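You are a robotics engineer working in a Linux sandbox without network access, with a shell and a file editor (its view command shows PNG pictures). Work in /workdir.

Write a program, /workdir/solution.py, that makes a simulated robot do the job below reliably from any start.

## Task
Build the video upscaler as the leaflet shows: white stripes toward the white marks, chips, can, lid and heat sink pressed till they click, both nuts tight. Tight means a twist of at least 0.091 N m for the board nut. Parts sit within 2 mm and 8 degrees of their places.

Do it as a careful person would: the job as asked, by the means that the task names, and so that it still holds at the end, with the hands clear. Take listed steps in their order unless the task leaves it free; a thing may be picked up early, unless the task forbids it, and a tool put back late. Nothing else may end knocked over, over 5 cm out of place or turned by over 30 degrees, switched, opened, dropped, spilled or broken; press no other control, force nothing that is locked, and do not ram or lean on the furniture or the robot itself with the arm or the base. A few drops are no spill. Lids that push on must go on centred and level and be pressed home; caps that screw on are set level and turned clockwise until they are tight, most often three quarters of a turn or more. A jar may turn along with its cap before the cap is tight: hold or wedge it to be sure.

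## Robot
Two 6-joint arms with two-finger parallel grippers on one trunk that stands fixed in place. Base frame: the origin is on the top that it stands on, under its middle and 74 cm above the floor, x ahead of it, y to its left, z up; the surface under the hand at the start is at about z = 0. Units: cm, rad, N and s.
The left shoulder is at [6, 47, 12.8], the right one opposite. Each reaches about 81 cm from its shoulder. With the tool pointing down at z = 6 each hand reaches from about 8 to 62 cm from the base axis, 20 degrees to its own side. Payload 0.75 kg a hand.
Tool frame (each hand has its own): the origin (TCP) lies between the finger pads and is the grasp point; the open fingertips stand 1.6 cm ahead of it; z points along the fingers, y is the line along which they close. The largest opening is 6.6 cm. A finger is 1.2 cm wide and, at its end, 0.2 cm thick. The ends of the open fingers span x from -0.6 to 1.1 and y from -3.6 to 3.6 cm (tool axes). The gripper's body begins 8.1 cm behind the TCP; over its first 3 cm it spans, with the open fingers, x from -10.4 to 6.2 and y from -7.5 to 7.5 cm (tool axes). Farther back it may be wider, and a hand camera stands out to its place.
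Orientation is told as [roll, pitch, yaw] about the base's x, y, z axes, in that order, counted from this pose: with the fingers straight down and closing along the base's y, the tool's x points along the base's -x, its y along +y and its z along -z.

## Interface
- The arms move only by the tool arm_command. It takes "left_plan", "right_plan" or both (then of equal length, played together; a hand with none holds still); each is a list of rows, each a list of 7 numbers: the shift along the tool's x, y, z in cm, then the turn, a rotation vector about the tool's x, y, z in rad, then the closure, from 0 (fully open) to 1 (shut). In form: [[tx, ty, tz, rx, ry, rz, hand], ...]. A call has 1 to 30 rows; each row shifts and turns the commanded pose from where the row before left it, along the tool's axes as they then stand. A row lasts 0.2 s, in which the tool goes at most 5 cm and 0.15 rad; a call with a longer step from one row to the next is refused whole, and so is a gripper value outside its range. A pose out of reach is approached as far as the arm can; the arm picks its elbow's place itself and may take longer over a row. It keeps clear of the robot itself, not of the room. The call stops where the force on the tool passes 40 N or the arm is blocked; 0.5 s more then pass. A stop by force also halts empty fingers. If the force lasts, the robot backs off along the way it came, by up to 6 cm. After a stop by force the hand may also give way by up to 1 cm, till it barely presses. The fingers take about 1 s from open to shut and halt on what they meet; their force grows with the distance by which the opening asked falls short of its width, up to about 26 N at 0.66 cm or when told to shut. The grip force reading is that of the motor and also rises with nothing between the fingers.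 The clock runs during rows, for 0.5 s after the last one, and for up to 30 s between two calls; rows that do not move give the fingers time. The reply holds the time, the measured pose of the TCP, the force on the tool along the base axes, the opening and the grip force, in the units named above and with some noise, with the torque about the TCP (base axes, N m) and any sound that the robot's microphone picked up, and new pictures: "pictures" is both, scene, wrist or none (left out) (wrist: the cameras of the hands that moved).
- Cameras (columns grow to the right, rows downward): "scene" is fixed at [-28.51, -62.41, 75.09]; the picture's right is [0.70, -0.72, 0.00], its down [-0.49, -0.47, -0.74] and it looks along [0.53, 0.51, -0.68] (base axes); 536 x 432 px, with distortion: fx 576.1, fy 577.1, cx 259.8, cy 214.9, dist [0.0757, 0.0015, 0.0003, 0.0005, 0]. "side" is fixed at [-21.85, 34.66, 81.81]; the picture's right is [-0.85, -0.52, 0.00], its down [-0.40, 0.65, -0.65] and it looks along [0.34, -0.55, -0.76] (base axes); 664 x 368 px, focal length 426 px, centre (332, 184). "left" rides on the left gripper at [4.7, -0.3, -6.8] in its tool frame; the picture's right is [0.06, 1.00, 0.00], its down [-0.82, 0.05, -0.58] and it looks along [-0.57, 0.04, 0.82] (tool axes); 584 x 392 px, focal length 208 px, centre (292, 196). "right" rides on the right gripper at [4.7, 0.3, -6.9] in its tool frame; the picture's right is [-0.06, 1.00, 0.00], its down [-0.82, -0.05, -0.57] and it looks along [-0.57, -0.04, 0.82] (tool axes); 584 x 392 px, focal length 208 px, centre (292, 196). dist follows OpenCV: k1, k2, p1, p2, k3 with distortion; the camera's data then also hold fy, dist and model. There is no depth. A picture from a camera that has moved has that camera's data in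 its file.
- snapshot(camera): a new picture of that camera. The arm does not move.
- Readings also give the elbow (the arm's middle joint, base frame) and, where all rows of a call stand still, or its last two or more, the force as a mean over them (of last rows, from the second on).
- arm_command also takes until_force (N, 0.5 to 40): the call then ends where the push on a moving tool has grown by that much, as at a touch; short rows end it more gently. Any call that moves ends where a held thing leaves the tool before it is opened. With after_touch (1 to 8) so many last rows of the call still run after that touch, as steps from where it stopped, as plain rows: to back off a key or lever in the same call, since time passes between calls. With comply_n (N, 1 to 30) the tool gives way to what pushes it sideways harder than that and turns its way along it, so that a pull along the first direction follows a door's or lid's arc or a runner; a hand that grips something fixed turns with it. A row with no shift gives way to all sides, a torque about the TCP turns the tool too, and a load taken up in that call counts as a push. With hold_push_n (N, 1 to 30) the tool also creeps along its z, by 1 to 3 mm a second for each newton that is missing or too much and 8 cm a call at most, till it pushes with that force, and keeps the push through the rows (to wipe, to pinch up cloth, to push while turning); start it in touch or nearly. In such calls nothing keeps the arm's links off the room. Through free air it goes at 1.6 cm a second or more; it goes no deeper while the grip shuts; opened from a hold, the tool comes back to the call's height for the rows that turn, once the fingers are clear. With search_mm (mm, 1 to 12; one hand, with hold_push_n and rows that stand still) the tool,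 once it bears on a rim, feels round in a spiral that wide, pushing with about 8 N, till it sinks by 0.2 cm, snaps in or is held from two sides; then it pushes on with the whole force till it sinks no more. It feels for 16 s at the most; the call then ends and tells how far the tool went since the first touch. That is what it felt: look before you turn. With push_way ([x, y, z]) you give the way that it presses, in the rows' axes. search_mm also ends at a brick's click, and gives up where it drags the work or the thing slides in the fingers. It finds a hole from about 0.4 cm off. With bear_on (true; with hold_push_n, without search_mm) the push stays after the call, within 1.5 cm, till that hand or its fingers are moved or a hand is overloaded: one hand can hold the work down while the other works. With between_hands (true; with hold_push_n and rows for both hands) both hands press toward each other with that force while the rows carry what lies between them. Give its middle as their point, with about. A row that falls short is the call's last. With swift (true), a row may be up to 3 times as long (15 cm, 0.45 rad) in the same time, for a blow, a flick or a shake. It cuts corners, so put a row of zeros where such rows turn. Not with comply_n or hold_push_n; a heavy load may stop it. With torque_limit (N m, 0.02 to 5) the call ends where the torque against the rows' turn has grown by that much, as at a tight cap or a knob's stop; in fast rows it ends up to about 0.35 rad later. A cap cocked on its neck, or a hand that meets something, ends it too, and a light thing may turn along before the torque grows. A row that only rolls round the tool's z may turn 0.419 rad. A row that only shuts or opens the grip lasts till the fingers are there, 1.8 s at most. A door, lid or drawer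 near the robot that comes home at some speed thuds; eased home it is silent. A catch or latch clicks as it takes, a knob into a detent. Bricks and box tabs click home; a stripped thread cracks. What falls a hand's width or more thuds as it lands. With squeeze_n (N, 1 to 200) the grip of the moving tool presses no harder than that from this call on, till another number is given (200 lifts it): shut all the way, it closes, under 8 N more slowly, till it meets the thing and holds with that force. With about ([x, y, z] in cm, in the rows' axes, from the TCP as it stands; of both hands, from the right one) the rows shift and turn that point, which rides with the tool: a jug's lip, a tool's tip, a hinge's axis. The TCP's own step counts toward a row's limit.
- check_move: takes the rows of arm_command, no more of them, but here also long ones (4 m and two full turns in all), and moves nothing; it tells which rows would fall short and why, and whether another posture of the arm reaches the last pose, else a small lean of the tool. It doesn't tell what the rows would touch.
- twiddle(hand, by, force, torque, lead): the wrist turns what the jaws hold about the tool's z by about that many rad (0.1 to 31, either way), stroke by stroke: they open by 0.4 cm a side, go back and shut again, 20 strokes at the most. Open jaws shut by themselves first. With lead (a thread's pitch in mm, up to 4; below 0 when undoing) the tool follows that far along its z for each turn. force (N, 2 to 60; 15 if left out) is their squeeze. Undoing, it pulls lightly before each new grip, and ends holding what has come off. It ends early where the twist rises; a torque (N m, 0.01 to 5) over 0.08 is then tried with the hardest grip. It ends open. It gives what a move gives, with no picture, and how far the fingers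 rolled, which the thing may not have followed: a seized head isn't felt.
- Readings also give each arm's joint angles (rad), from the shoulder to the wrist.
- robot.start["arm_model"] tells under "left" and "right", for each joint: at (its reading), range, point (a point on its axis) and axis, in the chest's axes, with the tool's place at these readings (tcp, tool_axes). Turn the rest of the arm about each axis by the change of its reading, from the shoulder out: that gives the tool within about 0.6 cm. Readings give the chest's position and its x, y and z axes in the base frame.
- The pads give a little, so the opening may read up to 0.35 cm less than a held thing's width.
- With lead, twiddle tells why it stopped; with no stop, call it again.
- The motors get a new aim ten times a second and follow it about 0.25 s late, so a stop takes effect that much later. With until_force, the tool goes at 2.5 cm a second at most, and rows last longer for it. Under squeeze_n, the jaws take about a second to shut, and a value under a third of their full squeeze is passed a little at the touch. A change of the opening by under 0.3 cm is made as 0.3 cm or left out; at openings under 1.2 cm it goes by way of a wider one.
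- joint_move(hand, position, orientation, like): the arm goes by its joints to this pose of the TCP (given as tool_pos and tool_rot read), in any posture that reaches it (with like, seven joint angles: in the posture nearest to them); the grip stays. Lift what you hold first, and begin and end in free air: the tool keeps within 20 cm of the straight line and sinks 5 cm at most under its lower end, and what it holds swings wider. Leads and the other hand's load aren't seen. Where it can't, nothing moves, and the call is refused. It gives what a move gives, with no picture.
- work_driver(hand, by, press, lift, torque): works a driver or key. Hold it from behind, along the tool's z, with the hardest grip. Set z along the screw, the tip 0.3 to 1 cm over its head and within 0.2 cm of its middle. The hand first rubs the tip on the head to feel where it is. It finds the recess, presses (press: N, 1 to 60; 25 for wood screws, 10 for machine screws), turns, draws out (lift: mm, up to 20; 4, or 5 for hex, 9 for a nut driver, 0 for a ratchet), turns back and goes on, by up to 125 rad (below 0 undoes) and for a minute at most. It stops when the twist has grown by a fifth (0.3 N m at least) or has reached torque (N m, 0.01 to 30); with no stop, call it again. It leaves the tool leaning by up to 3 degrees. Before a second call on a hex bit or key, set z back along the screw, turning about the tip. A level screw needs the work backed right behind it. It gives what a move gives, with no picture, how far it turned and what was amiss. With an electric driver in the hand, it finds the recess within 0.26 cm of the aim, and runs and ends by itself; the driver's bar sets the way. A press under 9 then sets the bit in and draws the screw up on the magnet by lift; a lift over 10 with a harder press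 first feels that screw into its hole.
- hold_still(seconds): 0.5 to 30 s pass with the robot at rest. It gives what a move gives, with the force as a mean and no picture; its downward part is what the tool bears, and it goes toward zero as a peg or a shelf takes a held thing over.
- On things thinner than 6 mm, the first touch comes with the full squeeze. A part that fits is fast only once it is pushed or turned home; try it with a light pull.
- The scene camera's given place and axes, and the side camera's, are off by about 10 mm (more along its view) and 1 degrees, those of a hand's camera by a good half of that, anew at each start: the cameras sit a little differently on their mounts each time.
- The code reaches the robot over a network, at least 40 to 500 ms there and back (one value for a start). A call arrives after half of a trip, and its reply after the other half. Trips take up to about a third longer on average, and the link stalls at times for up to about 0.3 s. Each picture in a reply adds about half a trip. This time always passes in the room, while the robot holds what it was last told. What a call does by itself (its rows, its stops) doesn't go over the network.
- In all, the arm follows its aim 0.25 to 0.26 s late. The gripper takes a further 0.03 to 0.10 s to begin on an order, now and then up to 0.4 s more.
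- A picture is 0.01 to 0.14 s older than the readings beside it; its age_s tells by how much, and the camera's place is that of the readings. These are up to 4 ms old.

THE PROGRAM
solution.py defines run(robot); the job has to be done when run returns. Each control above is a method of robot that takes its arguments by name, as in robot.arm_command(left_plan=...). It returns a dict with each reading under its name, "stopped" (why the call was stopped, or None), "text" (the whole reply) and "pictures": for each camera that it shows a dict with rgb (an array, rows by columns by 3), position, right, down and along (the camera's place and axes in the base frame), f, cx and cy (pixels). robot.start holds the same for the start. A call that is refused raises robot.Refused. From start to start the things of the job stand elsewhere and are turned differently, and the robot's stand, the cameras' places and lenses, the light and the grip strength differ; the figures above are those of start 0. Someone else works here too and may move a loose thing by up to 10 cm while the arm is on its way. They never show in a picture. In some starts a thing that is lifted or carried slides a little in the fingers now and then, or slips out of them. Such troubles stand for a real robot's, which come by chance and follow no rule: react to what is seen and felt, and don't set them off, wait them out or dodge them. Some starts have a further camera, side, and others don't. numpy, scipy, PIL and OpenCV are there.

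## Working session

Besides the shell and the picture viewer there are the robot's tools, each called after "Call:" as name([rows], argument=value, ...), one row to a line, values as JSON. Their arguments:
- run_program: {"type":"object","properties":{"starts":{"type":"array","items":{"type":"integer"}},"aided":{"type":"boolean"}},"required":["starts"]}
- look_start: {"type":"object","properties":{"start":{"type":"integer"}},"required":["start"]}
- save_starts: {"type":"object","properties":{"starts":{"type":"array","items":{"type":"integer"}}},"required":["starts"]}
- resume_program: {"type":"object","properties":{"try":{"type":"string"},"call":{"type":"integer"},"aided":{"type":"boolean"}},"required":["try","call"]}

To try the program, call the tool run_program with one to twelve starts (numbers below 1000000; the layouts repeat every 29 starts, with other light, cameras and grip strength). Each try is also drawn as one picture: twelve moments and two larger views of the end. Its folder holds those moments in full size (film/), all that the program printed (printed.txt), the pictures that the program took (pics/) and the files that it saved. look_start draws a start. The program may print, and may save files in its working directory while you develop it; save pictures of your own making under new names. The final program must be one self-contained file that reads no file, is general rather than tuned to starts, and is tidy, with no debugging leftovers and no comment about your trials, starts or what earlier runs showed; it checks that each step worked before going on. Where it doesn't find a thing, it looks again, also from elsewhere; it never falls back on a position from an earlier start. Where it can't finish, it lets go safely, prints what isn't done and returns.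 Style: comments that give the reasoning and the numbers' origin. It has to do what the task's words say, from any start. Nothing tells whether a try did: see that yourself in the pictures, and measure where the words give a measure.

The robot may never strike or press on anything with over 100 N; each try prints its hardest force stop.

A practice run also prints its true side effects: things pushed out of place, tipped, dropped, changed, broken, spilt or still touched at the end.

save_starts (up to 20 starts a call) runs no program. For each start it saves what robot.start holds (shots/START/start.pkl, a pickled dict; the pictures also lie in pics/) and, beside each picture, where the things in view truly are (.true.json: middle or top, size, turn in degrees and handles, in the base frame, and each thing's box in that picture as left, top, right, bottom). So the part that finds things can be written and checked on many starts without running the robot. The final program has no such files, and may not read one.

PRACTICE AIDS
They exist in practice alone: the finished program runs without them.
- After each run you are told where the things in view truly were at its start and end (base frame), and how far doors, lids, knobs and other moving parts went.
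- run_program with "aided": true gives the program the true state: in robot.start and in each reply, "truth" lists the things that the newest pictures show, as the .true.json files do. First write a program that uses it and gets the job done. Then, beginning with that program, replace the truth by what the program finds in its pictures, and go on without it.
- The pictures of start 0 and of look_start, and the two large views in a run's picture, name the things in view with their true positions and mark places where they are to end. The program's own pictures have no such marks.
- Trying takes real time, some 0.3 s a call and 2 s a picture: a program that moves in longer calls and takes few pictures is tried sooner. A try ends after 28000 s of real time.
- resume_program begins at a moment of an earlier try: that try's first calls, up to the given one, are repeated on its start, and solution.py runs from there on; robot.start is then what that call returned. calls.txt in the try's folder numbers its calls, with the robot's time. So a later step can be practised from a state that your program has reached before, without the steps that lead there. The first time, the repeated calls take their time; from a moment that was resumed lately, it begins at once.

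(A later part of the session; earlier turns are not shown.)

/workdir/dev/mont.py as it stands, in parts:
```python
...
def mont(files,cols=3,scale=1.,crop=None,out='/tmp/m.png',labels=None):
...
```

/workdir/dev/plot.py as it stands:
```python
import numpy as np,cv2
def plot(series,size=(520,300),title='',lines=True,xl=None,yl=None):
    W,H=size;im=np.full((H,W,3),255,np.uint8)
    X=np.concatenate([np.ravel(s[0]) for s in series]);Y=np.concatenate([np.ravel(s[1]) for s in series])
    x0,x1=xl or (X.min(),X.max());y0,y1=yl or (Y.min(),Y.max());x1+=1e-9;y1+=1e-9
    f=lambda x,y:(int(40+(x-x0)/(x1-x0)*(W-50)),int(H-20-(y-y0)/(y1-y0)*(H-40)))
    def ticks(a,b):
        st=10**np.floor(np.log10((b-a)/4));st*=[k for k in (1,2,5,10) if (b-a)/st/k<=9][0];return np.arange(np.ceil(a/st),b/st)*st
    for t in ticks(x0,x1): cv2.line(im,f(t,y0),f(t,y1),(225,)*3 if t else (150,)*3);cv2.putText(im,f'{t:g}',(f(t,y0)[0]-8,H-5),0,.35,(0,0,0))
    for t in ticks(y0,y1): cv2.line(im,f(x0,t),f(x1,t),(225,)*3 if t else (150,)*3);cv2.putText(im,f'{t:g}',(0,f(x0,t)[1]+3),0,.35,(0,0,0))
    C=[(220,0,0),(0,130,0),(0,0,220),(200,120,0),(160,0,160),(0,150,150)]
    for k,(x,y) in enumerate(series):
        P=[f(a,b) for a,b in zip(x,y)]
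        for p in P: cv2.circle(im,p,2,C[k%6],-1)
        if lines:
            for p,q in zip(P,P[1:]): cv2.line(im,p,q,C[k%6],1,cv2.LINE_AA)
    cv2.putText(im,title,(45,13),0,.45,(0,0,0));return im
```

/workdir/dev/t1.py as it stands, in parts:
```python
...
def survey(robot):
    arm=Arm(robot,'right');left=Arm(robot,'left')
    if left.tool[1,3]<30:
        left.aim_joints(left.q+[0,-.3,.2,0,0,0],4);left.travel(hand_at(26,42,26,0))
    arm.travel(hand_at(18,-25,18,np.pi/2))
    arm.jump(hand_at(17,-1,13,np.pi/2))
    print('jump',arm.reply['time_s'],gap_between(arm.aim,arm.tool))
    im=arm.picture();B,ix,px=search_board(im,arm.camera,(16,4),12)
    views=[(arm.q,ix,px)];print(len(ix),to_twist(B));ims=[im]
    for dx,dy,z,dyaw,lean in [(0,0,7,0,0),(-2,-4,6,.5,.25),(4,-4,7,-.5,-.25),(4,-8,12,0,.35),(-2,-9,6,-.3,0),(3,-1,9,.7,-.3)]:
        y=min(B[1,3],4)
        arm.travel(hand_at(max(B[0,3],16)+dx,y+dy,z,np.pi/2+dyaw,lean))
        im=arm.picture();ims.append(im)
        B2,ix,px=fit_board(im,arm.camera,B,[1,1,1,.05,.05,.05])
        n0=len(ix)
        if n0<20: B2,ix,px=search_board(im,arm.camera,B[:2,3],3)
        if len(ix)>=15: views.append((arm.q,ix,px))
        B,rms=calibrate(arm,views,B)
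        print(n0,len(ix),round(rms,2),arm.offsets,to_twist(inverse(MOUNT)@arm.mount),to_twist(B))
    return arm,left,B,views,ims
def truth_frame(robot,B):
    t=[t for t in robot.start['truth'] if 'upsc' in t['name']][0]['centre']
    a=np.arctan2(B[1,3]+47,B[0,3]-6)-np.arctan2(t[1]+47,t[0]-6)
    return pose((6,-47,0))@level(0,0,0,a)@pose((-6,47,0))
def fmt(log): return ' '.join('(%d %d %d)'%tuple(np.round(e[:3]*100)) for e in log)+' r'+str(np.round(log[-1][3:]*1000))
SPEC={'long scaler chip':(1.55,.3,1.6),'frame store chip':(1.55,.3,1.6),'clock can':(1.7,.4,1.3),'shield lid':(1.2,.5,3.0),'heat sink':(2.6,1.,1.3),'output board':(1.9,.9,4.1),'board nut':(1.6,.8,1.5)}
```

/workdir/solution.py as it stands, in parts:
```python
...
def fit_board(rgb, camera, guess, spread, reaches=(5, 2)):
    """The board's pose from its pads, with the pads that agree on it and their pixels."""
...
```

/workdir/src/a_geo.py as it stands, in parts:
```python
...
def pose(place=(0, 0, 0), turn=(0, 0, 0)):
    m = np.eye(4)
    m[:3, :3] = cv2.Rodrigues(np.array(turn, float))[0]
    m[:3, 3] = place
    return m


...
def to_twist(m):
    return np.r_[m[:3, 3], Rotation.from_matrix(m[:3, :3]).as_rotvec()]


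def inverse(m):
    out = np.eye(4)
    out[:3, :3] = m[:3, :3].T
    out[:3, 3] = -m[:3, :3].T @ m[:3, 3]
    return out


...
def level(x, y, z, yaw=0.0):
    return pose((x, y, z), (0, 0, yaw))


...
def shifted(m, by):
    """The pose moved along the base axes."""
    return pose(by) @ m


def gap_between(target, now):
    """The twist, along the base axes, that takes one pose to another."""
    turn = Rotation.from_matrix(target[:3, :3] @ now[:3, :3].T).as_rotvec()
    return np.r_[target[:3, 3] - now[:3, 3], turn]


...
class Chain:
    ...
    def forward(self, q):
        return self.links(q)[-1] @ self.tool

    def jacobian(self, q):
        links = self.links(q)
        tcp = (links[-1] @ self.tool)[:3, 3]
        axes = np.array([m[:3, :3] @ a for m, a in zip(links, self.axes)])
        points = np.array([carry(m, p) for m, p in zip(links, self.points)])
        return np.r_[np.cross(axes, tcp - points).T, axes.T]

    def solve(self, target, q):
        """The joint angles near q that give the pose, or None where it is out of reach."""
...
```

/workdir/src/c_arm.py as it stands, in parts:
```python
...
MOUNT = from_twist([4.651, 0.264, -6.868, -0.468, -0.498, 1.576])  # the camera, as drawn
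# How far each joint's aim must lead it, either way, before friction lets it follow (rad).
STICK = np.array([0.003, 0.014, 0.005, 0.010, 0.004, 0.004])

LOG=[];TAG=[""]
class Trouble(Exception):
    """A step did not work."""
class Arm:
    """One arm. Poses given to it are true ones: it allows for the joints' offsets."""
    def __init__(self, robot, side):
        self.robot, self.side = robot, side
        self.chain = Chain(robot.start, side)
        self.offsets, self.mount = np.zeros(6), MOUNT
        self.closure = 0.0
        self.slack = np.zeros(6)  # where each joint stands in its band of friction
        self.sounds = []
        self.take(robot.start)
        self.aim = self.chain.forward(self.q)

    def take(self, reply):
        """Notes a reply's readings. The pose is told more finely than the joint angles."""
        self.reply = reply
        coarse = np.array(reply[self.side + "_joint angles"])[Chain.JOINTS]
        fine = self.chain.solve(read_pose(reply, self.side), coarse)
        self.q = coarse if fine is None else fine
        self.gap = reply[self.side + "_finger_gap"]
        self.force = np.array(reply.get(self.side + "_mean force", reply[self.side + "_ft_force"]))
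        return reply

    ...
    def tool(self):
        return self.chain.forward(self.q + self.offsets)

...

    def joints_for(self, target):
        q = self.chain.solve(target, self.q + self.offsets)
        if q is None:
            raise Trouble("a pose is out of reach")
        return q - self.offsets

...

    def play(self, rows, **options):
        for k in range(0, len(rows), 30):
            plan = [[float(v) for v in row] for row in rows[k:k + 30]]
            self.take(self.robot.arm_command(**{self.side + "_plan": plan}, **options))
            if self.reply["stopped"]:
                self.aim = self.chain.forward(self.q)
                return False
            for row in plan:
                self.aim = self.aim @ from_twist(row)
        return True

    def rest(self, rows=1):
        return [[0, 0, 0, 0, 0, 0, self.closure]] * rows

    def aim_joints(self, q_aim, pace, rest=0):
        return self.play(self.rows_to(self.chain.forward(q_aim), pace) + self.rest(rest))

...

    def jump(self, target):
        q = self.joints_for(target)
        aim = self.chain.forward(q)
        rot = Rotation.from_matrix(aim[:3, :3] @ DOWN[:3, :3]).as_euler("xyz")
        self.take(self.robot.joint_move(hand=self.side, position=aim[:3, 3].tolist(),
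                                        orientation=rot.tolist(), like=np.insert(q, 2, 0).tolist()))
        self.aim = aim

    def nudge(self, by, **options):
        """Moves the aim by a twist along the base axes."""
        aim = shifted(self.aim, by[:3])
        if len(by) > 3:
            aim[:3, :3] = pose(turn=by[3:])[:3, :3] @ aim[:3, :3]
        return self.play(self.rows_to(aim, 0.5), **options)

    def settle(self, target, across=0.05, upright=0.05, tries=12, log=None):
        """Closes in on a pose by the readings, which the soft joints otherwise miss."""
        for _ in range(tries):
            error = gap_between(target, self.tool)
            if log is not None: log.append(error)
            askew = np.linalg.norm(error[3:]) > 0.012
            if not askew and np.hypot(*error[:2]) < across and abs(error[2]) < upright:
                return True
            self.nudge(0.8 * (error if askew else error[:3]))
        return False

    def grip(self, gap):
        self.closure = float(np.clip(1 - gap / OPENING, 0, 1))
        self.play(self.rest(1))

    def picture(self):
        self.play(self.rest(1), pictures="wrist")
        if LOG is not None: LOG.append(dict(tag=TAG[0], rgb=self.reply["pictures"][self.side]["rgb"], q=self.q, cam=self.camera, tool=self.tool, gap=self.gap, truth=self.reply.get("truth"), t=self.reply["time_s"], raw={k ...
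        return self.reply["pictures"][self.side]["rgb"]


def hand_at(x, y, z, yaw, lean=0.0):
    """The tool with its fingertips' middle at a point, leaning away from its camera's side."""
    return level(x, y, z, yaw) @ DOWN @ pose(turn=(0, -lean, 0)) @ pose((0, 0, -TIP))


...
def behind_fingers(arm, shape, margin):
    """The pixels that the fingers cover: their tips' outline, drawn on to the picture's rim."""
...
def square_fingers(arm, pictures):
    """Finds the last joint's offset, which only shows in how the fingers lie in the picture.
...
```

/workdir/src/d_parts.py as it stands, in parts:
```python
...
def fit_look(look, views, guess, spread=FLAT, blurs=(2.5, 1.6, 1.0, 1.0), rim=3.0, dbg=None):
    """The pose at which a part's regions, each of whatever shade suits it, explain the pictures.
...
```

```bash
cd /workdir; python - <<'E'
s=open('src/c_arm.py').read()
a=s.index('    def joints_for(');b=s.index('    def play(')
s=s[:a]+'''    def joints_for(self, target, near=None):
        q = self.chain.solve(target, (self.q if near is None else near) + self.offsets)
        if q is None:
            raise Trouble("a pose is out of reach")
        return q - self.offsets

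    def rows(self, *aims, pace=4.5):
        """Rows that lead from the present aim through others, at most `pace` cm and 0.14 rad each."""
        rows = []
        for start, aim in zip((self.aim, *aims), aims):
            turn = to_twist(inverse(start) @ aim)[3:]
            shift = aim[:3, 3] - start[:3, 3]
            n = int(max(np.linalg.norm(shift) / pace, np.linalg.norm(turn) / 0.14)) + 1
            axes = [(start @ pose(turn=turn * k / n))[:3, :3] for k in range(n)]
            rows += [[*(a.T @ shift / n), *(turn / n), self.closure] for a in axes]
        return rows

'''+s[b:]
a=s.index('    def aim_joints(');b=s.index('    def jump(')
s=s[:a]+'''    def aim_at(self, q, way):
        """The aim that brings the joints to q against their weight and friction, moving this way."""
        reach = np.linalg.norm(self.chain.forward(q)[:2, 3] - self.chain.points[0, :2])
        grow = np.array([1, reach / 50, 1, 1, 1, 1])  # the shoulder's load grows with the reach
        return self.chain.forward(q + grow * (np.clip(way / 0.002, -1, 1) * STICK - SAG))

    def travel(self, *targets, pace=3.0):
        """Goes along straight lines, to within about 0.3 cm."""
        q, aims = self.q, []
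        for start, target in zip((self.tool, *targets), targets):
            twist = gap_between(target, start)
            n = int(max(np.linalg.norm(twist[:3]) / pace, np.linalg.norm(twist[3:]) / 0.1)) + 1
            for k in range(1, n + 1):
                before, q = q, self.joints_for(moved(start, twist * k / n), q)
                if not aims:
                    aims.append(self.aim_at(before, q - before))
                aims.append(self.aim_at(q, q - before))
        return self.play(self.rows(*aims))

'''+s[b:]
a=s.index('    def nudge(');b=s.index('    def settle(')
s=s[:a]+'''    def nudge(self, twist):
        return self.play(self.rows(moved(self.aim, twist), pace=0.5))

    def push(self, newtons):
        """Bears down that much harder, straight down: each joint is bent by its share."""
        q = self.chain.solve(self.aim, self.q)
        torque = -self.chain.jacobian(self.q)[2] / 100 * newtons
        return self.play(self.rows(self.chain.forward(q + torque / STIFF), pace=0.3) + self.rest(2))

'''+s[b:]
s=s.replace("self.nudge(0.8 * (error if askew else error[:3]))","self.nudge(0.8 * error * (1 if askew else SHIFT))")
s=s.replace("STICK = np.array([0.003, 0.014, 0.005, 0.010, 0.004, 0.004])","""STICK = np.array([0.003, 0.017, 0.008, 0.005, 0.003, 0.002])
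SAG = np.array([0.0, 0.020, 0.007, 0.0, 0.002, 0.0])  # how far its weight pulls each joint down
STIFF = np.array([150, 300, 330, 40, 120, 40])  # N m per rad
SHIFT = np.array([1, 1, 1, 0, 0, 0])""")
s=s.replace("        self.slack = np.zeros(6)  # where each joint stands in its band of friction\n","")
s=s.replace('''        self.gap = reply''','''        extra={k:v for k,v in reply.items() if not k.startswith(('left_','right_','chest','right j','left j')) and k not in ('time_s','text','stopped','pictures','truth','arm_model','stops so far')}
        if extra or reply['stopped']: print('   EXTRA',reply['time_s'],extra,reply['stopped'])
        self.gap = reply''').replace("reply['stopped']","reply.get('stopped')")
open('src/c_arm.py','w').write(s)
s=open('src/a_geo.py').read()
s=s.replace('''def gap_between(''','''def moved(m, twist):
    """The pose moved, and turned on the spot, by a twist along the base axes."""
    out = pose(turn=twist[3:]) @ m
    out[:3, 3] = m[:3, 3] + twist[:3]
    return out


def gap_between(''')
open('src/a_geo.py','w').write(s)
s=open('dev/t1.py').read()
s=s.replace("left.aim_joints(left.q+[0,-.3,.2,0,0,0],4)","left.play(left.rows(left.chain.forward(left.q+[0,-.3,.2,0,0,0])))")
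s=s.replace("        print(n0,len(ix),round(rms,2),arm.offsets,to_twist(inverse(MOUNT)@arm.mount),to_twist(B))\n","    print(len(views),round(rms,2),square_fingers(arm,ims),arm.offsets,to_twist(inverse(MOUNT)@arm.mount),to_twist(B))\n")
s=s.replace("    print('jump',arm.reply['time_s'],gap_between(arm.aim,arm.tool))\n","").replace(";print(len(ix),to_twist(B))","")
s+='''
SEATS={'long scaler chip':(-5,4,.8),'frame store chip':(-6.2,0,.8),'frame2':(-6.2,-4,.8),'clock can':(-.4,-4.2,.9),'shield lid':(-.2,-.2,.8),'heat sink':(1.4,4.2,2.2),'output board':(6.8,0,2.3),'board nut':(6.8,4.4,2.2)}
def view_of(arm,name,margin=2):
    im=arm.picture();return (LOOKS[name][0](im),arm.camera,behind_fingers(arm,im.shape,margin))
def tr(arm,name): return [(u['centre'],u['yaw'],u['tilt']) for u in arm.reply['truth'] if u['name']==name]
def pick(robot,arm,W,name,k=0,lean=0.,dx=.3):
    top,depth,w=SPEC[name];TAG[0]=name;look=LOOKS[name][1]
    t=[t for t in robot.start['truth'] if t['name']==name][k]
    P=W@level(*t['centre'][:2],top,np.radians(t['yaw']))
    H=hand_at(dx,0,-depth,np.pi,lean)
    G=lambda h:shifted(P@H,(0,0,h))
    arm.closure=1-min(6.6,w+1.6)/6.6
    arm.travel(shifted(arm.tool,(0,0,max(0,8-arm.tool[2,3]))),G(6),G(3.5));v=view_of(arm,name)
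    ts=[u for u in arm.reply['truth'] if u['name']==name]
    if ts:
        u=min(ts,key=lambda u:np.linalg.norm(np.subtract(u['centre'],t['centre'])))
        if np.linalg.norm(np.subtract(u['centre'],t['centre']))>.15:
            print('MOVED',name,t['centre'],u['centre'],u['yaw'],arm.reply['time_s']);P=W@level(*u['centre'][:2],top+u['centre'][2]-t['centre'][2],np.radians(u['yaw']));arm.travel(G(3.5));v=view_of(arm,name)
    sp=np.array(FLAT);sp[5]*='nut' not in name
    rim=-2 if name in('clock can','shield lid') else 3
    P,q=fit_look(look,[v],P,sp,rim=rim)
    arm.travel(G(1.4),pace=1);lg=[];arm.settle(G(.4),.1,.15,log=lg);arm.settle(G(0.03),.07,.05,log=lg);print(name,fmt(lg))
    v2=view_of(arm,name);P1,q=fit_look(look,[v,v2],P,sp+[0,0,.3,0,0,0],rim=rim);P,q=fit_look(look,[v2],P,sp,rim=rim)
    arm.grip(0);v=view_of(arm,name);P2,q2=fit_look(look,[v],P,sp,rim=rim)
    held=inverse(arm.tool)@P2
    print('  z2',round(P1[2,3]-top,3),'closing moved',to_twist(inverse(P)@P2),'held',to_twist(H@held),round(q,2),round(q2,2),arm.gap)
    p=arm.tool;arm.travel(shifted(p,(0,0,1)),pace=.5);print('  lift',gap_between(arm.tool,p))
    arm.travel(shifted(p,(0,0,5)));v=view_of(arm,name)
    P3,q3=fit_look(look,[v],arm.tool@held,[.3,.1,.3,0,.05,.05],rim=rim);print('  lifted',to_twist(inverse(arm.tool@held)@P3),round(q3,2))
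    return held
def see_board(arm,B):
    im=arm.picture();B2,ix,px=fit_board(im,arm.camera,B,[.5,.5,.1,.005,.005,.05])
    print('  board',len(ix),to_twist(inverse(B)@B2));return B2
'''
open('dev/t1.py','w').write(s)
E
cat > mk.sh <<'E'
cat src/[a-d]_*.py "$@" > solution.py
E
cat > dev/e8.py <<'E'
def lower(arm,held,S,z0,z1,verbose=True):
    "S: seat pose; from z0 above to z1"
    G=lambda h:shifted(S@inverse(held),(0,0,h))
    arm.travel(G(z0+.5),pace=1);lg=[];arm.settle(G(z0),.04,.1,log=lg);s=fmt(lg[-1:])+'%d |'%len(lg)
    for i in range(12):
        e=gap_between(G(z1),arm.tool);d=e*SHIFT*.8;d[2]=max(e[2],-.12)
        arm.nudge(d);e=-to_twist(inverse(S)@arm.tool@held)*-100
        s+=' (%d %d %d|%.0f)'%(*np.round(e[:3]),arm.force[2])
        if arm.force[2]>8 or e[2]<z1*100+3: break
    print(s)
def run(robot):
    arm,left,B,views,ims=survey(robot);W=truth_frame(robot,B)
    name='long scaler chip';held=pick(robot,arm,W,name)
    S=lambda dx=0,dy=0:B@level(*SEATS[name])@level(dx,dy,0)
    G=lambda h:shifted(S()@inverse(held),(0,0,h))
    arm.travel(G(5),G(2));B=see_board(arm,B)
    for dx,dy in [(0,.2),(0,.12),(0,.07),(.2,0),(.1,0),(0,0)]:
        print('offset',dx,dy);lower(arm,held,S(dx,dy),.5,0);B=see_board(arm,B);print('  ',tr(arm,name))
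        if dx or dy: arm.travel(shifted(arm.tool,(0,0,1.8)),pace=.5)
    arm.grip(2.6);B=see_board(arm,B);print('  ',tr(arm,name))
    arm.travel(shifted(arm.tool,(0,0,2.5)),pace=.5);arm.grip(0)
    Pp=lambda h:S()@hand_at(.3,0,h,np.pi)
    arm.travel(Pp(1));arm.settle(Pp(.3),.1,.1);B=see_board(arm,B)
    for i in range(14):
        arm.push(3);print('push',i,to_twist(inverse(Pp(0))@arm.tool)[:3],arm.force)
        if arm.force[2]>28: break
    print(arm.reply['text'][-300:])
    arm.travel(shifted(arm.tool,(0,0,3)),pace=.5);arm.grip(6.6);B=see_board(arm,B);print('  ',tr(arm,name))
    pickle.dump((LOG,B,W,arm.offsets,arm.mount),open('log.pkl','wb'))
E
sh mk.sh dev/t1.py dev/e8.py
```

```text
(no output)
```

Call:
run_program(starts=[3], aided=true)

```text
start 3: the program ran to its end; ended at 196 s after 178 calls; force stops 0; side effects: none; picture: runs/013_start3/film.png
truly, at the start (base frame, cm): upscaler board middle [18.8, 2.0, 1.7], turned -87.0 degrees; output board middle [12.8, -31.6, 1.1], turned -89.0 degrees; long scaler chip middle [21.6, -20.2, 1.2], turned -89.0 degrees; frame store chip middle [17.0, -19.3, 1.2], turned -89.0 degrees; frame store chip middle [12.4, -19.4, 1.2], turned -89.0 degrees; clock can middle [8.0, -19.2, 1.3], turned -89.0 degrees; shield lid middle [8.9, -25.2, 0.8], turned -89.0 degrees; heat sink middle [14.5, -25.1, 1.5], turned -89.0 degrees; board nut middle [21.9, -27.2, 1.0], turned -89.0 degrees; board nut middle [22.0, -32.4, 1.0], turned -89.0 degrees; chip tray middle [15.1, -25.3, 0.7], turned -89.0 degrees; leaflet middle [41.7, -1.9, 13.3], turned -91.0 degrees
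truly, at the end (base frame, cm): upscaler board middle [18.9, 2.1, 1.7], turned -87.0 degrees; output board middle [12.8, -31.6, 1.1], turned -89.0 degrees; long scaler chip middle [22.6, 7.3, 1.9], turned -87.0 degrees; frame store chip middle [17.0, -19.3, 1.2], turned -89.0 degrees; frame store chip middle [12.4, -19.4, 1.2], turned -89.0 degrees; clock can middle [8.0, -19.2, 1.3], turned -89.0 degrees; shield lid middle [8.9, -25.2, 0.8], turned -89.0 degrees; heat sink middle [14.5, -25.1, 1.5], turned -89.0 degrees; board nut middle [21.9, -27.2, 1.0], turned -89.0 degrees; board nut middle [22.0, -32.4, 1.0], turned -89.0 degrees; leaflet middle [41.7, -1.9, 13.3], turned -91.0 degrees; chip tray middle [15.1, -25.3, 0.7], turned -89.0 degrees
]
  lifted [ 0.007  0.002 -0.071 -0.     0.038 -0.004] 0.85
  board 20 [-0.011  0.007  0.006 -0.003  0.003 -0.001]
offset 0 0.2
(-18 -1 9) r[ 2. -5.  5.]12 | (0 14 40|4) (0 14 39|6) (0 14 39|5) (-1 14 40|8)
  board 20 [ 0.003  0.011  0.003 -0.001  0.001  0.001]
   [([22.9, 7.2, 2.2], -87.0, 0)]
offset 0 0.12
(4 -1 27) r[ 5.  1. -3.]12 | (1 -2 35|-1) (5 5 40|-1) (1 8 43|-0) (-7 11 44|1) (-10 12 41|1) (-7 11 42|2) (3 9 43|4) (4 9 43|0) (4 9 44|6) (4 9 44|3) (4 9 44|2) (1 9 44|4)
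  board 20 [ 0.011  0.037  0.008 -0.001 -0.    -0.002]
   [([22.8, 7.2, 2.2], -87.0, 1)]
offset 0 0.07
(-3 -13 0) r[-7. -2.  0.]12 | (-10 1 37|8) (-8 -4 30|9)
  board 20 [ 0.074 -0.037 -0.029  0.    -0.001 -0.004]
   [([22.7, 7.3, 2.1], -88.0, 2)]
offset 0.2 0
(-1 3 6) r[10.  3.  1.]4 | (1 2 44|5) (0 2 44|6) (-3 3 44|7) (-5 3 44|8) (-13 2 40|12)
  board 20 [-0.191  0.074  0.021  0.001  0.002  0.007]
   [([22.7, 7.0, 2.1], -88.0, 1)]
offset 0.1 0
(0 -3 8) r[ 1. -1. -2.]10 | (-3 -1 40|2) (-4 -2 32|2) (-3 0 24|6) (-4 0 20|9)
  board 18 [ 0.089 -0.011  0.019 -0.    -0.    -0.001]
   [([22.7, 7.2, 2.0], -87.0, 1)]
offset 0 0
(-1 -21 13) r[-3.  3. -0.]12 | (-3 -3 31|-0) (-4 -3 33|0) (-4 -2 18|0) (-3 -2 18|0) (-3 -2 18|1) (-4 -2 19|1) (-6 -1 20|1) (-6 -1 18|4) (-6 0 18|5) (-9 1 17|6) (-8 1 17|7) (-6 1 17|6)
  board 21 [-0.076  0.016 -0.027  0.001 -0.001  0.005]
   [([22.7, 7.3, 2.0], -87.0, 2)]
  board 20 [ 0.012  0.004  0.004 -0.002 -0.001  0.   ]
   [([22.7, 7.3, 2.0], -87.0, 0)]
  board 21 [-0.004  0.005  0.012  0.     0.     0.001]
push 0 [-0.04  -0.097 -0.197] [-0.46 -1.47  1.25]
push 1 [-0.119 -0.112 -0.136] [0.71 2.7  6.15]
push 2 [-0.09  -0.101 -0.137] [0.73 2.43 9.1 ]
push 3 [-0.099 -0.111 -0.126] [-0.92 -1.56 10.62]
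push 4 [-0.089 -0.12  -0.127] [-0.73 -2.63 12.81]
   EXTRA 183.6 {'heard': 'snap'} None
push 5 [-0.1   -0.092 -0.016] [ 0.57  3.19 16.82]
push 6 [-0.1   -0.092 -0.016] [ 1.55  5.03 19.54]
push 7 [-0.1   -0.092 -0.017] [ 0.06  1.31 22.  ]
push 8 [-0.1   -0.092 -0.017] [-1.97 -5.42 21.11]
push 9 [-0.1   -0.092 -0.017] [-1.33 -3.56 22.8 ]
push 10 [-0.1   -0.092 -0.007] [ 1.53  6.11 33.05]
finger_force: 23.8
right_joint angles: [1.278, 0.874, 0.0, 0.813, -0.003, 1.44, -0.424]
right_elbow: [13.7, -21.29, 27.51]
right joints allow a turn about the tool's z of: [3.491, -2.618]
chest position: [0.0, 0.01, 12.79]
chest axes: [[1.0, 0.0, 0.0002], [0.0, 1.0, 0.0001], [-0.0002, -0.0001, 1.0]]
  board 27 [-0.032  0.005 -0.016  0.001  0.    -0.   ]
   [([22.6, 7.3, 1.9], -87.0, 0)]
```

```bash
cd /workdir; head -24 runs/013_start3/printed.txt | cut -c1-260
```

```text
fingers [-0.018  0.008  0.052  0.    -0.     0.037]
7 0.2 0.7253521126760564 [-0.     0.003 -0.001  0.003  0.017  0.062] [-0.644 -0.017 -0.516  0.011  0.01  -0.001] [18.421  2.022  1.4    0.     0.    -1.518]
long scaler chip (-3 -6 -99) (5 -5 -32) (6 -2 1) (6 -2 -36) (2 -5 -11) (5 1 3) r[-4.  3.  2.]
  z2 -0.003 closing moved [-0.001 -0.066  0.     0.     0.    -0.007] held [-0.077 -0.008  0.065  0.     0.    -0.001] 0.86 0.87 1.44
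  lift [ 0.02   0.153  1.099  0.005 -0.001  0.003]
  lifted [ 0.007  0.002 -0.071 -0.     0.038 -0.004] 0.85
  board 20 [-0.011  0.007  0.006 -0.003  0.003 -0.001]
offset 0 0.2
(-18 -1 9) r[ 2. -5.  5.]12 | (0 14 40|4) (0 14 39|6) (0 14 39|5) (-1 14 40|8)
  board 20 [ 0.003  0.011  0.003 -0.001  0.001  0.001]
   [([22.9, 7.2, 2.2], -87.0, 0)]
offset 0 0.12
(4 -1 27) r[ 5.  1. -3.]12 | (1 -2 35|-1) (5 5 40|-1) (1 8 43|-0) (-7 11 44|1) (-10 12 41|1) (-7 11 42|2) (3 9 43|4) (4 9 43|0) (4 9 44|6) (4 9 44|3) (4 9 44|2) (1 9 44|4)
  board 20 [ 0.011  0.037  0.008 -0.001 -0.    -0.002]
   [([22.8, 7.2, 2.2], -87.0, 1)]
offset 0 0.07
(-3 -13 0) r[-7. -2.  0.]12 | (-10 1 37|8) (-8 -4 30|9)
  board 20 [ 0.074 -0.037 -0.029  0.    -0.001 -0.004]
   [([22.7, 7.3, 2.1], -88.0, 2)]
offset 0.2 0
(-1 3 6) r[10.  3.  1.]4 | (1 2 44|5) (0 2 44|6) (-3 3 44|7) (-5 3 44|8) (-13 2 40|12)
  board 20 [-0.191  0.074  0.021  0.001  0.002  0.007]
   [([22.7, 7.0, 2.1], -88.0, 1)]
offset 0.1 0
```

```bash
cd /workdir; cat > dev/e9.py <<'E'
import pickle
def descend(arm,G,mode):
    r=G[:3,3]-arm.chain.points[0];r[2]=0;R=np.linalg.norm(r);r/=R;t=np.array([r[1],-r[0],0]);z=np.array([0,0,1.])
    F=np.array([t,r,z]);slack=0;b=.0027*R;out=[]
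    for i in range(14):
        e=F@gap_between(G,arm.tool)[:3];out.append(-e)
        if e[2]>-.03: break
        d=np.array([e[0],e[1]*.6,max(e[2],-.13)])
        if mode==0: d[0]*=.8
        if mode in(1,3): d[0]+=np.clip(e[0]/.03,-1,1)*b*.8-slack
        if mode==3: d[1]=np.clip(e[1]*.35,-.04,.04)
        a1=shifted(arm.aim,d[0]*t+d[1]*r);a2=shifted(a1,d[2]*z);aims=[a1,a2]
        if mode==2: aims=[shifted(a2,t*b*k) for k in (1.6,-1.4,1.2,-1.,.8,-.6)]+[a2]
        p=arm.tool[:3,3];arm.play(arm.rows(*aims))
        slack=np.clip(slack+d[0]-t@(arm.tool[:3,3]-p),-b,b)
    return np.array(out)
def run(robot):
    arm=Arm(robot,'right');out=[];rng=np.random.default_rng(0)
    arm.travel(hand_at(18,-25,18,np.pi/2));arm.jump(hand_at(18,-2,10,np.pi/2))
    for rep in range(4):
        for y in (-2,8):
            for mode in range(4):
                G=hand_at(18+rng.uniform(-2,2),y+rng.uniform(-.5,.5),6,np.pi/2)
                arm.travel(shifted(G,(0,0,3)),shifted(G,(0,0,1.)),pace=1.5)
                o=descend(arm,G,mode);out.append((y,mode,o))
    pickle.dump(out,open('log.pkl','wb'))
E
sh mk.sh dev/e9.py
```

```text
(no output)
```

Call:
run_program(starts=[3], aided=true)

```text
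start 3: the program ran to its end; ended at 387 s after 275 calls; force stops 0; side effects: none; picture: runs/014_start3/film.png
truly, at the start (base frame, cm): upscaler board middle [18.8, 2.0, 1.7], turned -87.0 degrees; output board middle [12.8, -31.6, 1.1], turned -89.0 degrees; long scaler chip middle [21.6, -20.2, 1.2], turned -89.0 degrees; frame store chip middle [17.0, -19.3, 1.2], turned -89.0 degrees; frame store chip middle [12.4, -19.4, 1.2], turned -89.0 degrees; clock can middle [8.0, -19.2, 1.3], turned -89.0 degrees; shield lid middle [8.9, -25.2, 0.8], turned -89.0 degrees; heat sink middle [14.5, -25.1, 1.5], turned -89.0 degrees; board nut middle [21.9, -27.2, 1.0], turned -89.0 degrees; board nut middle [22.0, -32.4, 1.0], turned -89.0 degrees; chip tray middle [15.1, -25.3, 0.7], turned -89.0 degrees; leaflet middle [41.7, -1.9, 13.3], turned -91.0 degrees
truly, at the end (base frame, cm): upscaler board middle [18.8, 2.0, 1.7], turned -87.0 degrees; output board middle [12.8, -31.6, 1.1], turned -89.0 degrees; long scaler chip middle [21.6, -20.2, 1.2], turned -89.0 degrees; frame store chip middle [17.0, -19.3, 1.2], turned -89.0 degrees; frame store chip middle [12.4, -19.4, 1.2], turned -89.0 degrees; clock can middle [8.0, -19.2, 1.3], turned -89.0 degrees; shield lid middle [8.9, -25.2, 0.8], turned -89.0 degrees; heat sink middle [14.5, -25.1, 1.5], turned -89.0 degrees; board nut middle [21.9, -27.2, 1.0], turned -89.0 degrees; board nut middle [22.0, -32.4, 1.0], turned -89.0 degrees; leaflet middle [41.7, -1.9, 13.3], turned -91.0 degrees; chip tray middle [15.1, -25.3, 0.7], turned -89.0 degrees
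```

```bash
cd /workdir; cat > /tmp/a.py <<'E'
import sys;sys.path.insert(0,'dev')
from plot import *;from mont import mont;import pickle
out=pickle.load(open(sys.argv[1]+'/log.pkl','rb'))
O=[]
for c in (0,1):
    for m in sorted({o[1] for o in out}):
        O.append(plot([(-o[:,2]*10,o[:,c]*10) for y,mode,o in out if mode==m],(400,300),f'mode {m} '+'tr'[c],yl=(-2,2),xl=(-14,2)))
mont(O,len(O)//2,labels=['']*len(O))
print([len(o[2]) for o in out])
E
cp /tmp/a.py dev/p9.py; python dev/p9.py runs/014_start3
```

```text
[8, 8, 7, 8, 14, 14, 8, 7, 7, 7, 7, 7, 12, 12, 14, 11, 7, 8, 6, 8, 9, 12, 11, 5, 8, 8, 6, 7, 11, 4, 3, 7]
```

View /tmp/m.png

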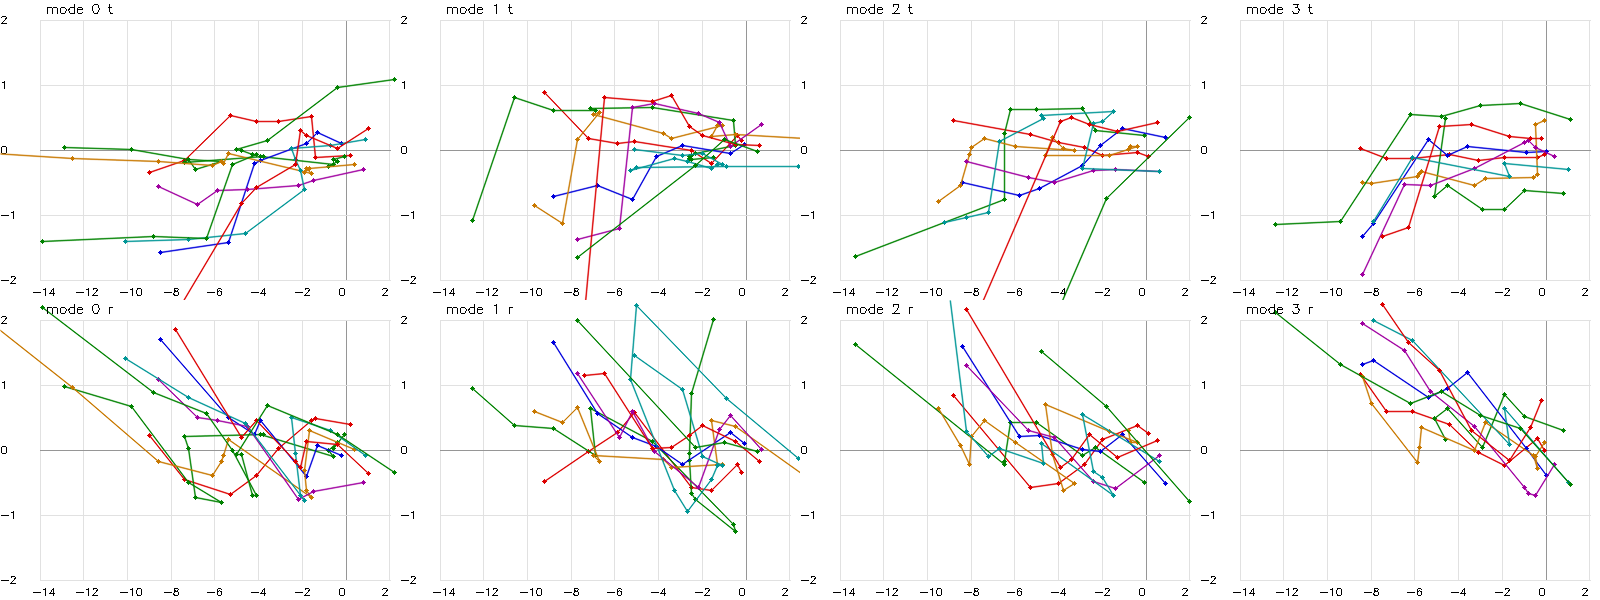

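```bash
cd /workdir && ls && ls dev src runs && wc -l src/* && cat mk.sh && cat src/a_geo.py
```

```text
dev
mk.sh
pics
runs
shots
solution.py
src
start0
dev:
M31.pkl
M31b.pkl
M31c.pkl
MT0.pkl
ba.py
ba2.py
ba3.py
base.py
e1.py
e2.py
e3.py
e4.py
e5.py
e6.py
e7.py
e8.py
e9.py
geo.py
kin.py
lib.py
mont.py
ortho80.npy
p9.py
pads.npy
pads.py
pads2.py
plot.py
t1.py
tray1.py
tray2.py
view.py

runs:
003_start1
004_start3
005_start31
006_start3
006_start31
007_start31
008_start0
008_start3
009_start0
009_start3
010_start3
011_start3
012_start3
013_start3
014_start3

src:
a_geo.py
b_see.py
c_arm.py
d_parts.py
  115 src/a_geo.py
  214 src/b_see.py
  207 src/c_arm.py
  106 src/d_parts.py
  642 total
cat src/[a-d]_*.py "$@" > solution.py
import cv2
import numpy as np
from scipy.optimize import least_squares
from scipy.spatial.transform import Rotation

# ------------------------------------------------------------------------------------ geometry
# A pose is a 4 x 4 matrix; a twist is (shift in cm, rotation vector in rad).


def pose(place=(0, 0, 0), turn=(0, 0, 0)):
    m = np.eye(4)
    m[:3, :3] = cv2.Rodrigues(np.array(turn, float))[0]
    m[:3, 3] = place
    return m


def from_twist(v):
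    return pose(v[:3], v[3:6])


def to_twist(m):
    return np.r_[m[:3, 3], Rotation.from_matrix(m[:3, :3]).as_rotvec()]


def inverse(m):
    out = np.eye(4)
    out[:3, :3] = m[:3, :3].T
    out[:3, 3] = -m[:3, :3].T @ m[:3, 3]
    return out


def carry(m, points):
    return np.asarray(points, float) @ m[:3, :3].T + m[:3, 3]


def level(x, y, z, yaw=0.0):
    return pose((x, y, z), (0, 0, yaw))


def yaw_of(m):
    return np.arctan2(m[1, 0], m[0, 0])


def shifted(m, by):
    """The pose moved along the base axes."""
    return pose(by) @ m


def moved(m, twist):
    """The pose moved, and turned on the spot, by a twist along the base axes."""
    out = pose(turn=twist[3:]) @ m
    out[:3, 3] = m[:3, 3] + twist[:3]
    return out


def gap_between(target, now):
    """The twist, along the base axes, that takes one pose to another."""
    turn = Rotation.from_matrix(target[:3, :3] @ now[:3, :3].T).as_rotvec()
    return np.r_[target[:3, 3] - now[:3, 3], turn]


DOWN = pose(turn=(0, np.pi, 0))  # the tool's axes at roll = pitch = yaw = 0


def read_pose(reply, side):
    m = pose(reply[side + "_tool_pos"])
    m[:3, :3] = Rotation.from_euler("xyz", reply[side + "_tool_rot"]).as_matrix() @ DOWN[:3, :3]
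    return m


class Chain:
    """Kinematics of one arm, from the robot's own model of it."""

    JOINTS = [0, 1, 3, 4, 5, 6]  # the third of the seven readings is a dummy

    def __init__(self, start, side):
        model, chest = start["arm_model"][side], np.array(start["chest position"])
        self.at = np.array(model["at"])[self.JOINTS]
        self.limits = np.array(model["range"])[self.JOINTS]
        self.points = np.array(model["point"])[self.JOINTS] + chest
        axes = np.array(model["axis"])[self.JOINTS]
        self.axes = axes / np.linalg.norm(axes, axis=1, keepdims=True)
        self.tool = pose(model["tcp"] + chest)
        self.tool[:3, :3] = Rotation.from_matrix(np.transpose(model["tool_axes"])).as_matrix()

    def links(self, q):
        out = [np.eye(4)]
        for axis, point, angle in zip(self.axes, self.points, q - self.at):
            step = pose(turn=axis * angle)
            step[:3, 3] = point - step[:3, :3] @ point
            out.append(out[-1] @ step)
        return out

    def forward(self, q):
        return self.links(q)[-1] @ self.tool

    def jacobian(self, q):
        links = self.links(q)
        tcp = (links[-1] @ self.tool)[:3, 3]
        axes = np.array([m[:3, :3] @ a for m, a in zip(links, self.axes)])
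        points = np.array([carry(m, p) for m, p in zip(links, self.points)])
        return np.r_[np.cross(axes, tcp - points).T, axes.T]

    def solve(self, target, q):
        """The joint angles near q that give the pose, or None where it is out of reach."""
        q = np.array(q, float)
        for _ in range(40):
            step = np.linalg.solve(self.jacobian(q), gap_between(target, self.forward(q)))
            size = np.abs(step).max()
            if size < 1e-6:
                return q
            q += step * min(1.0, 0.3 / size)
        return None
```

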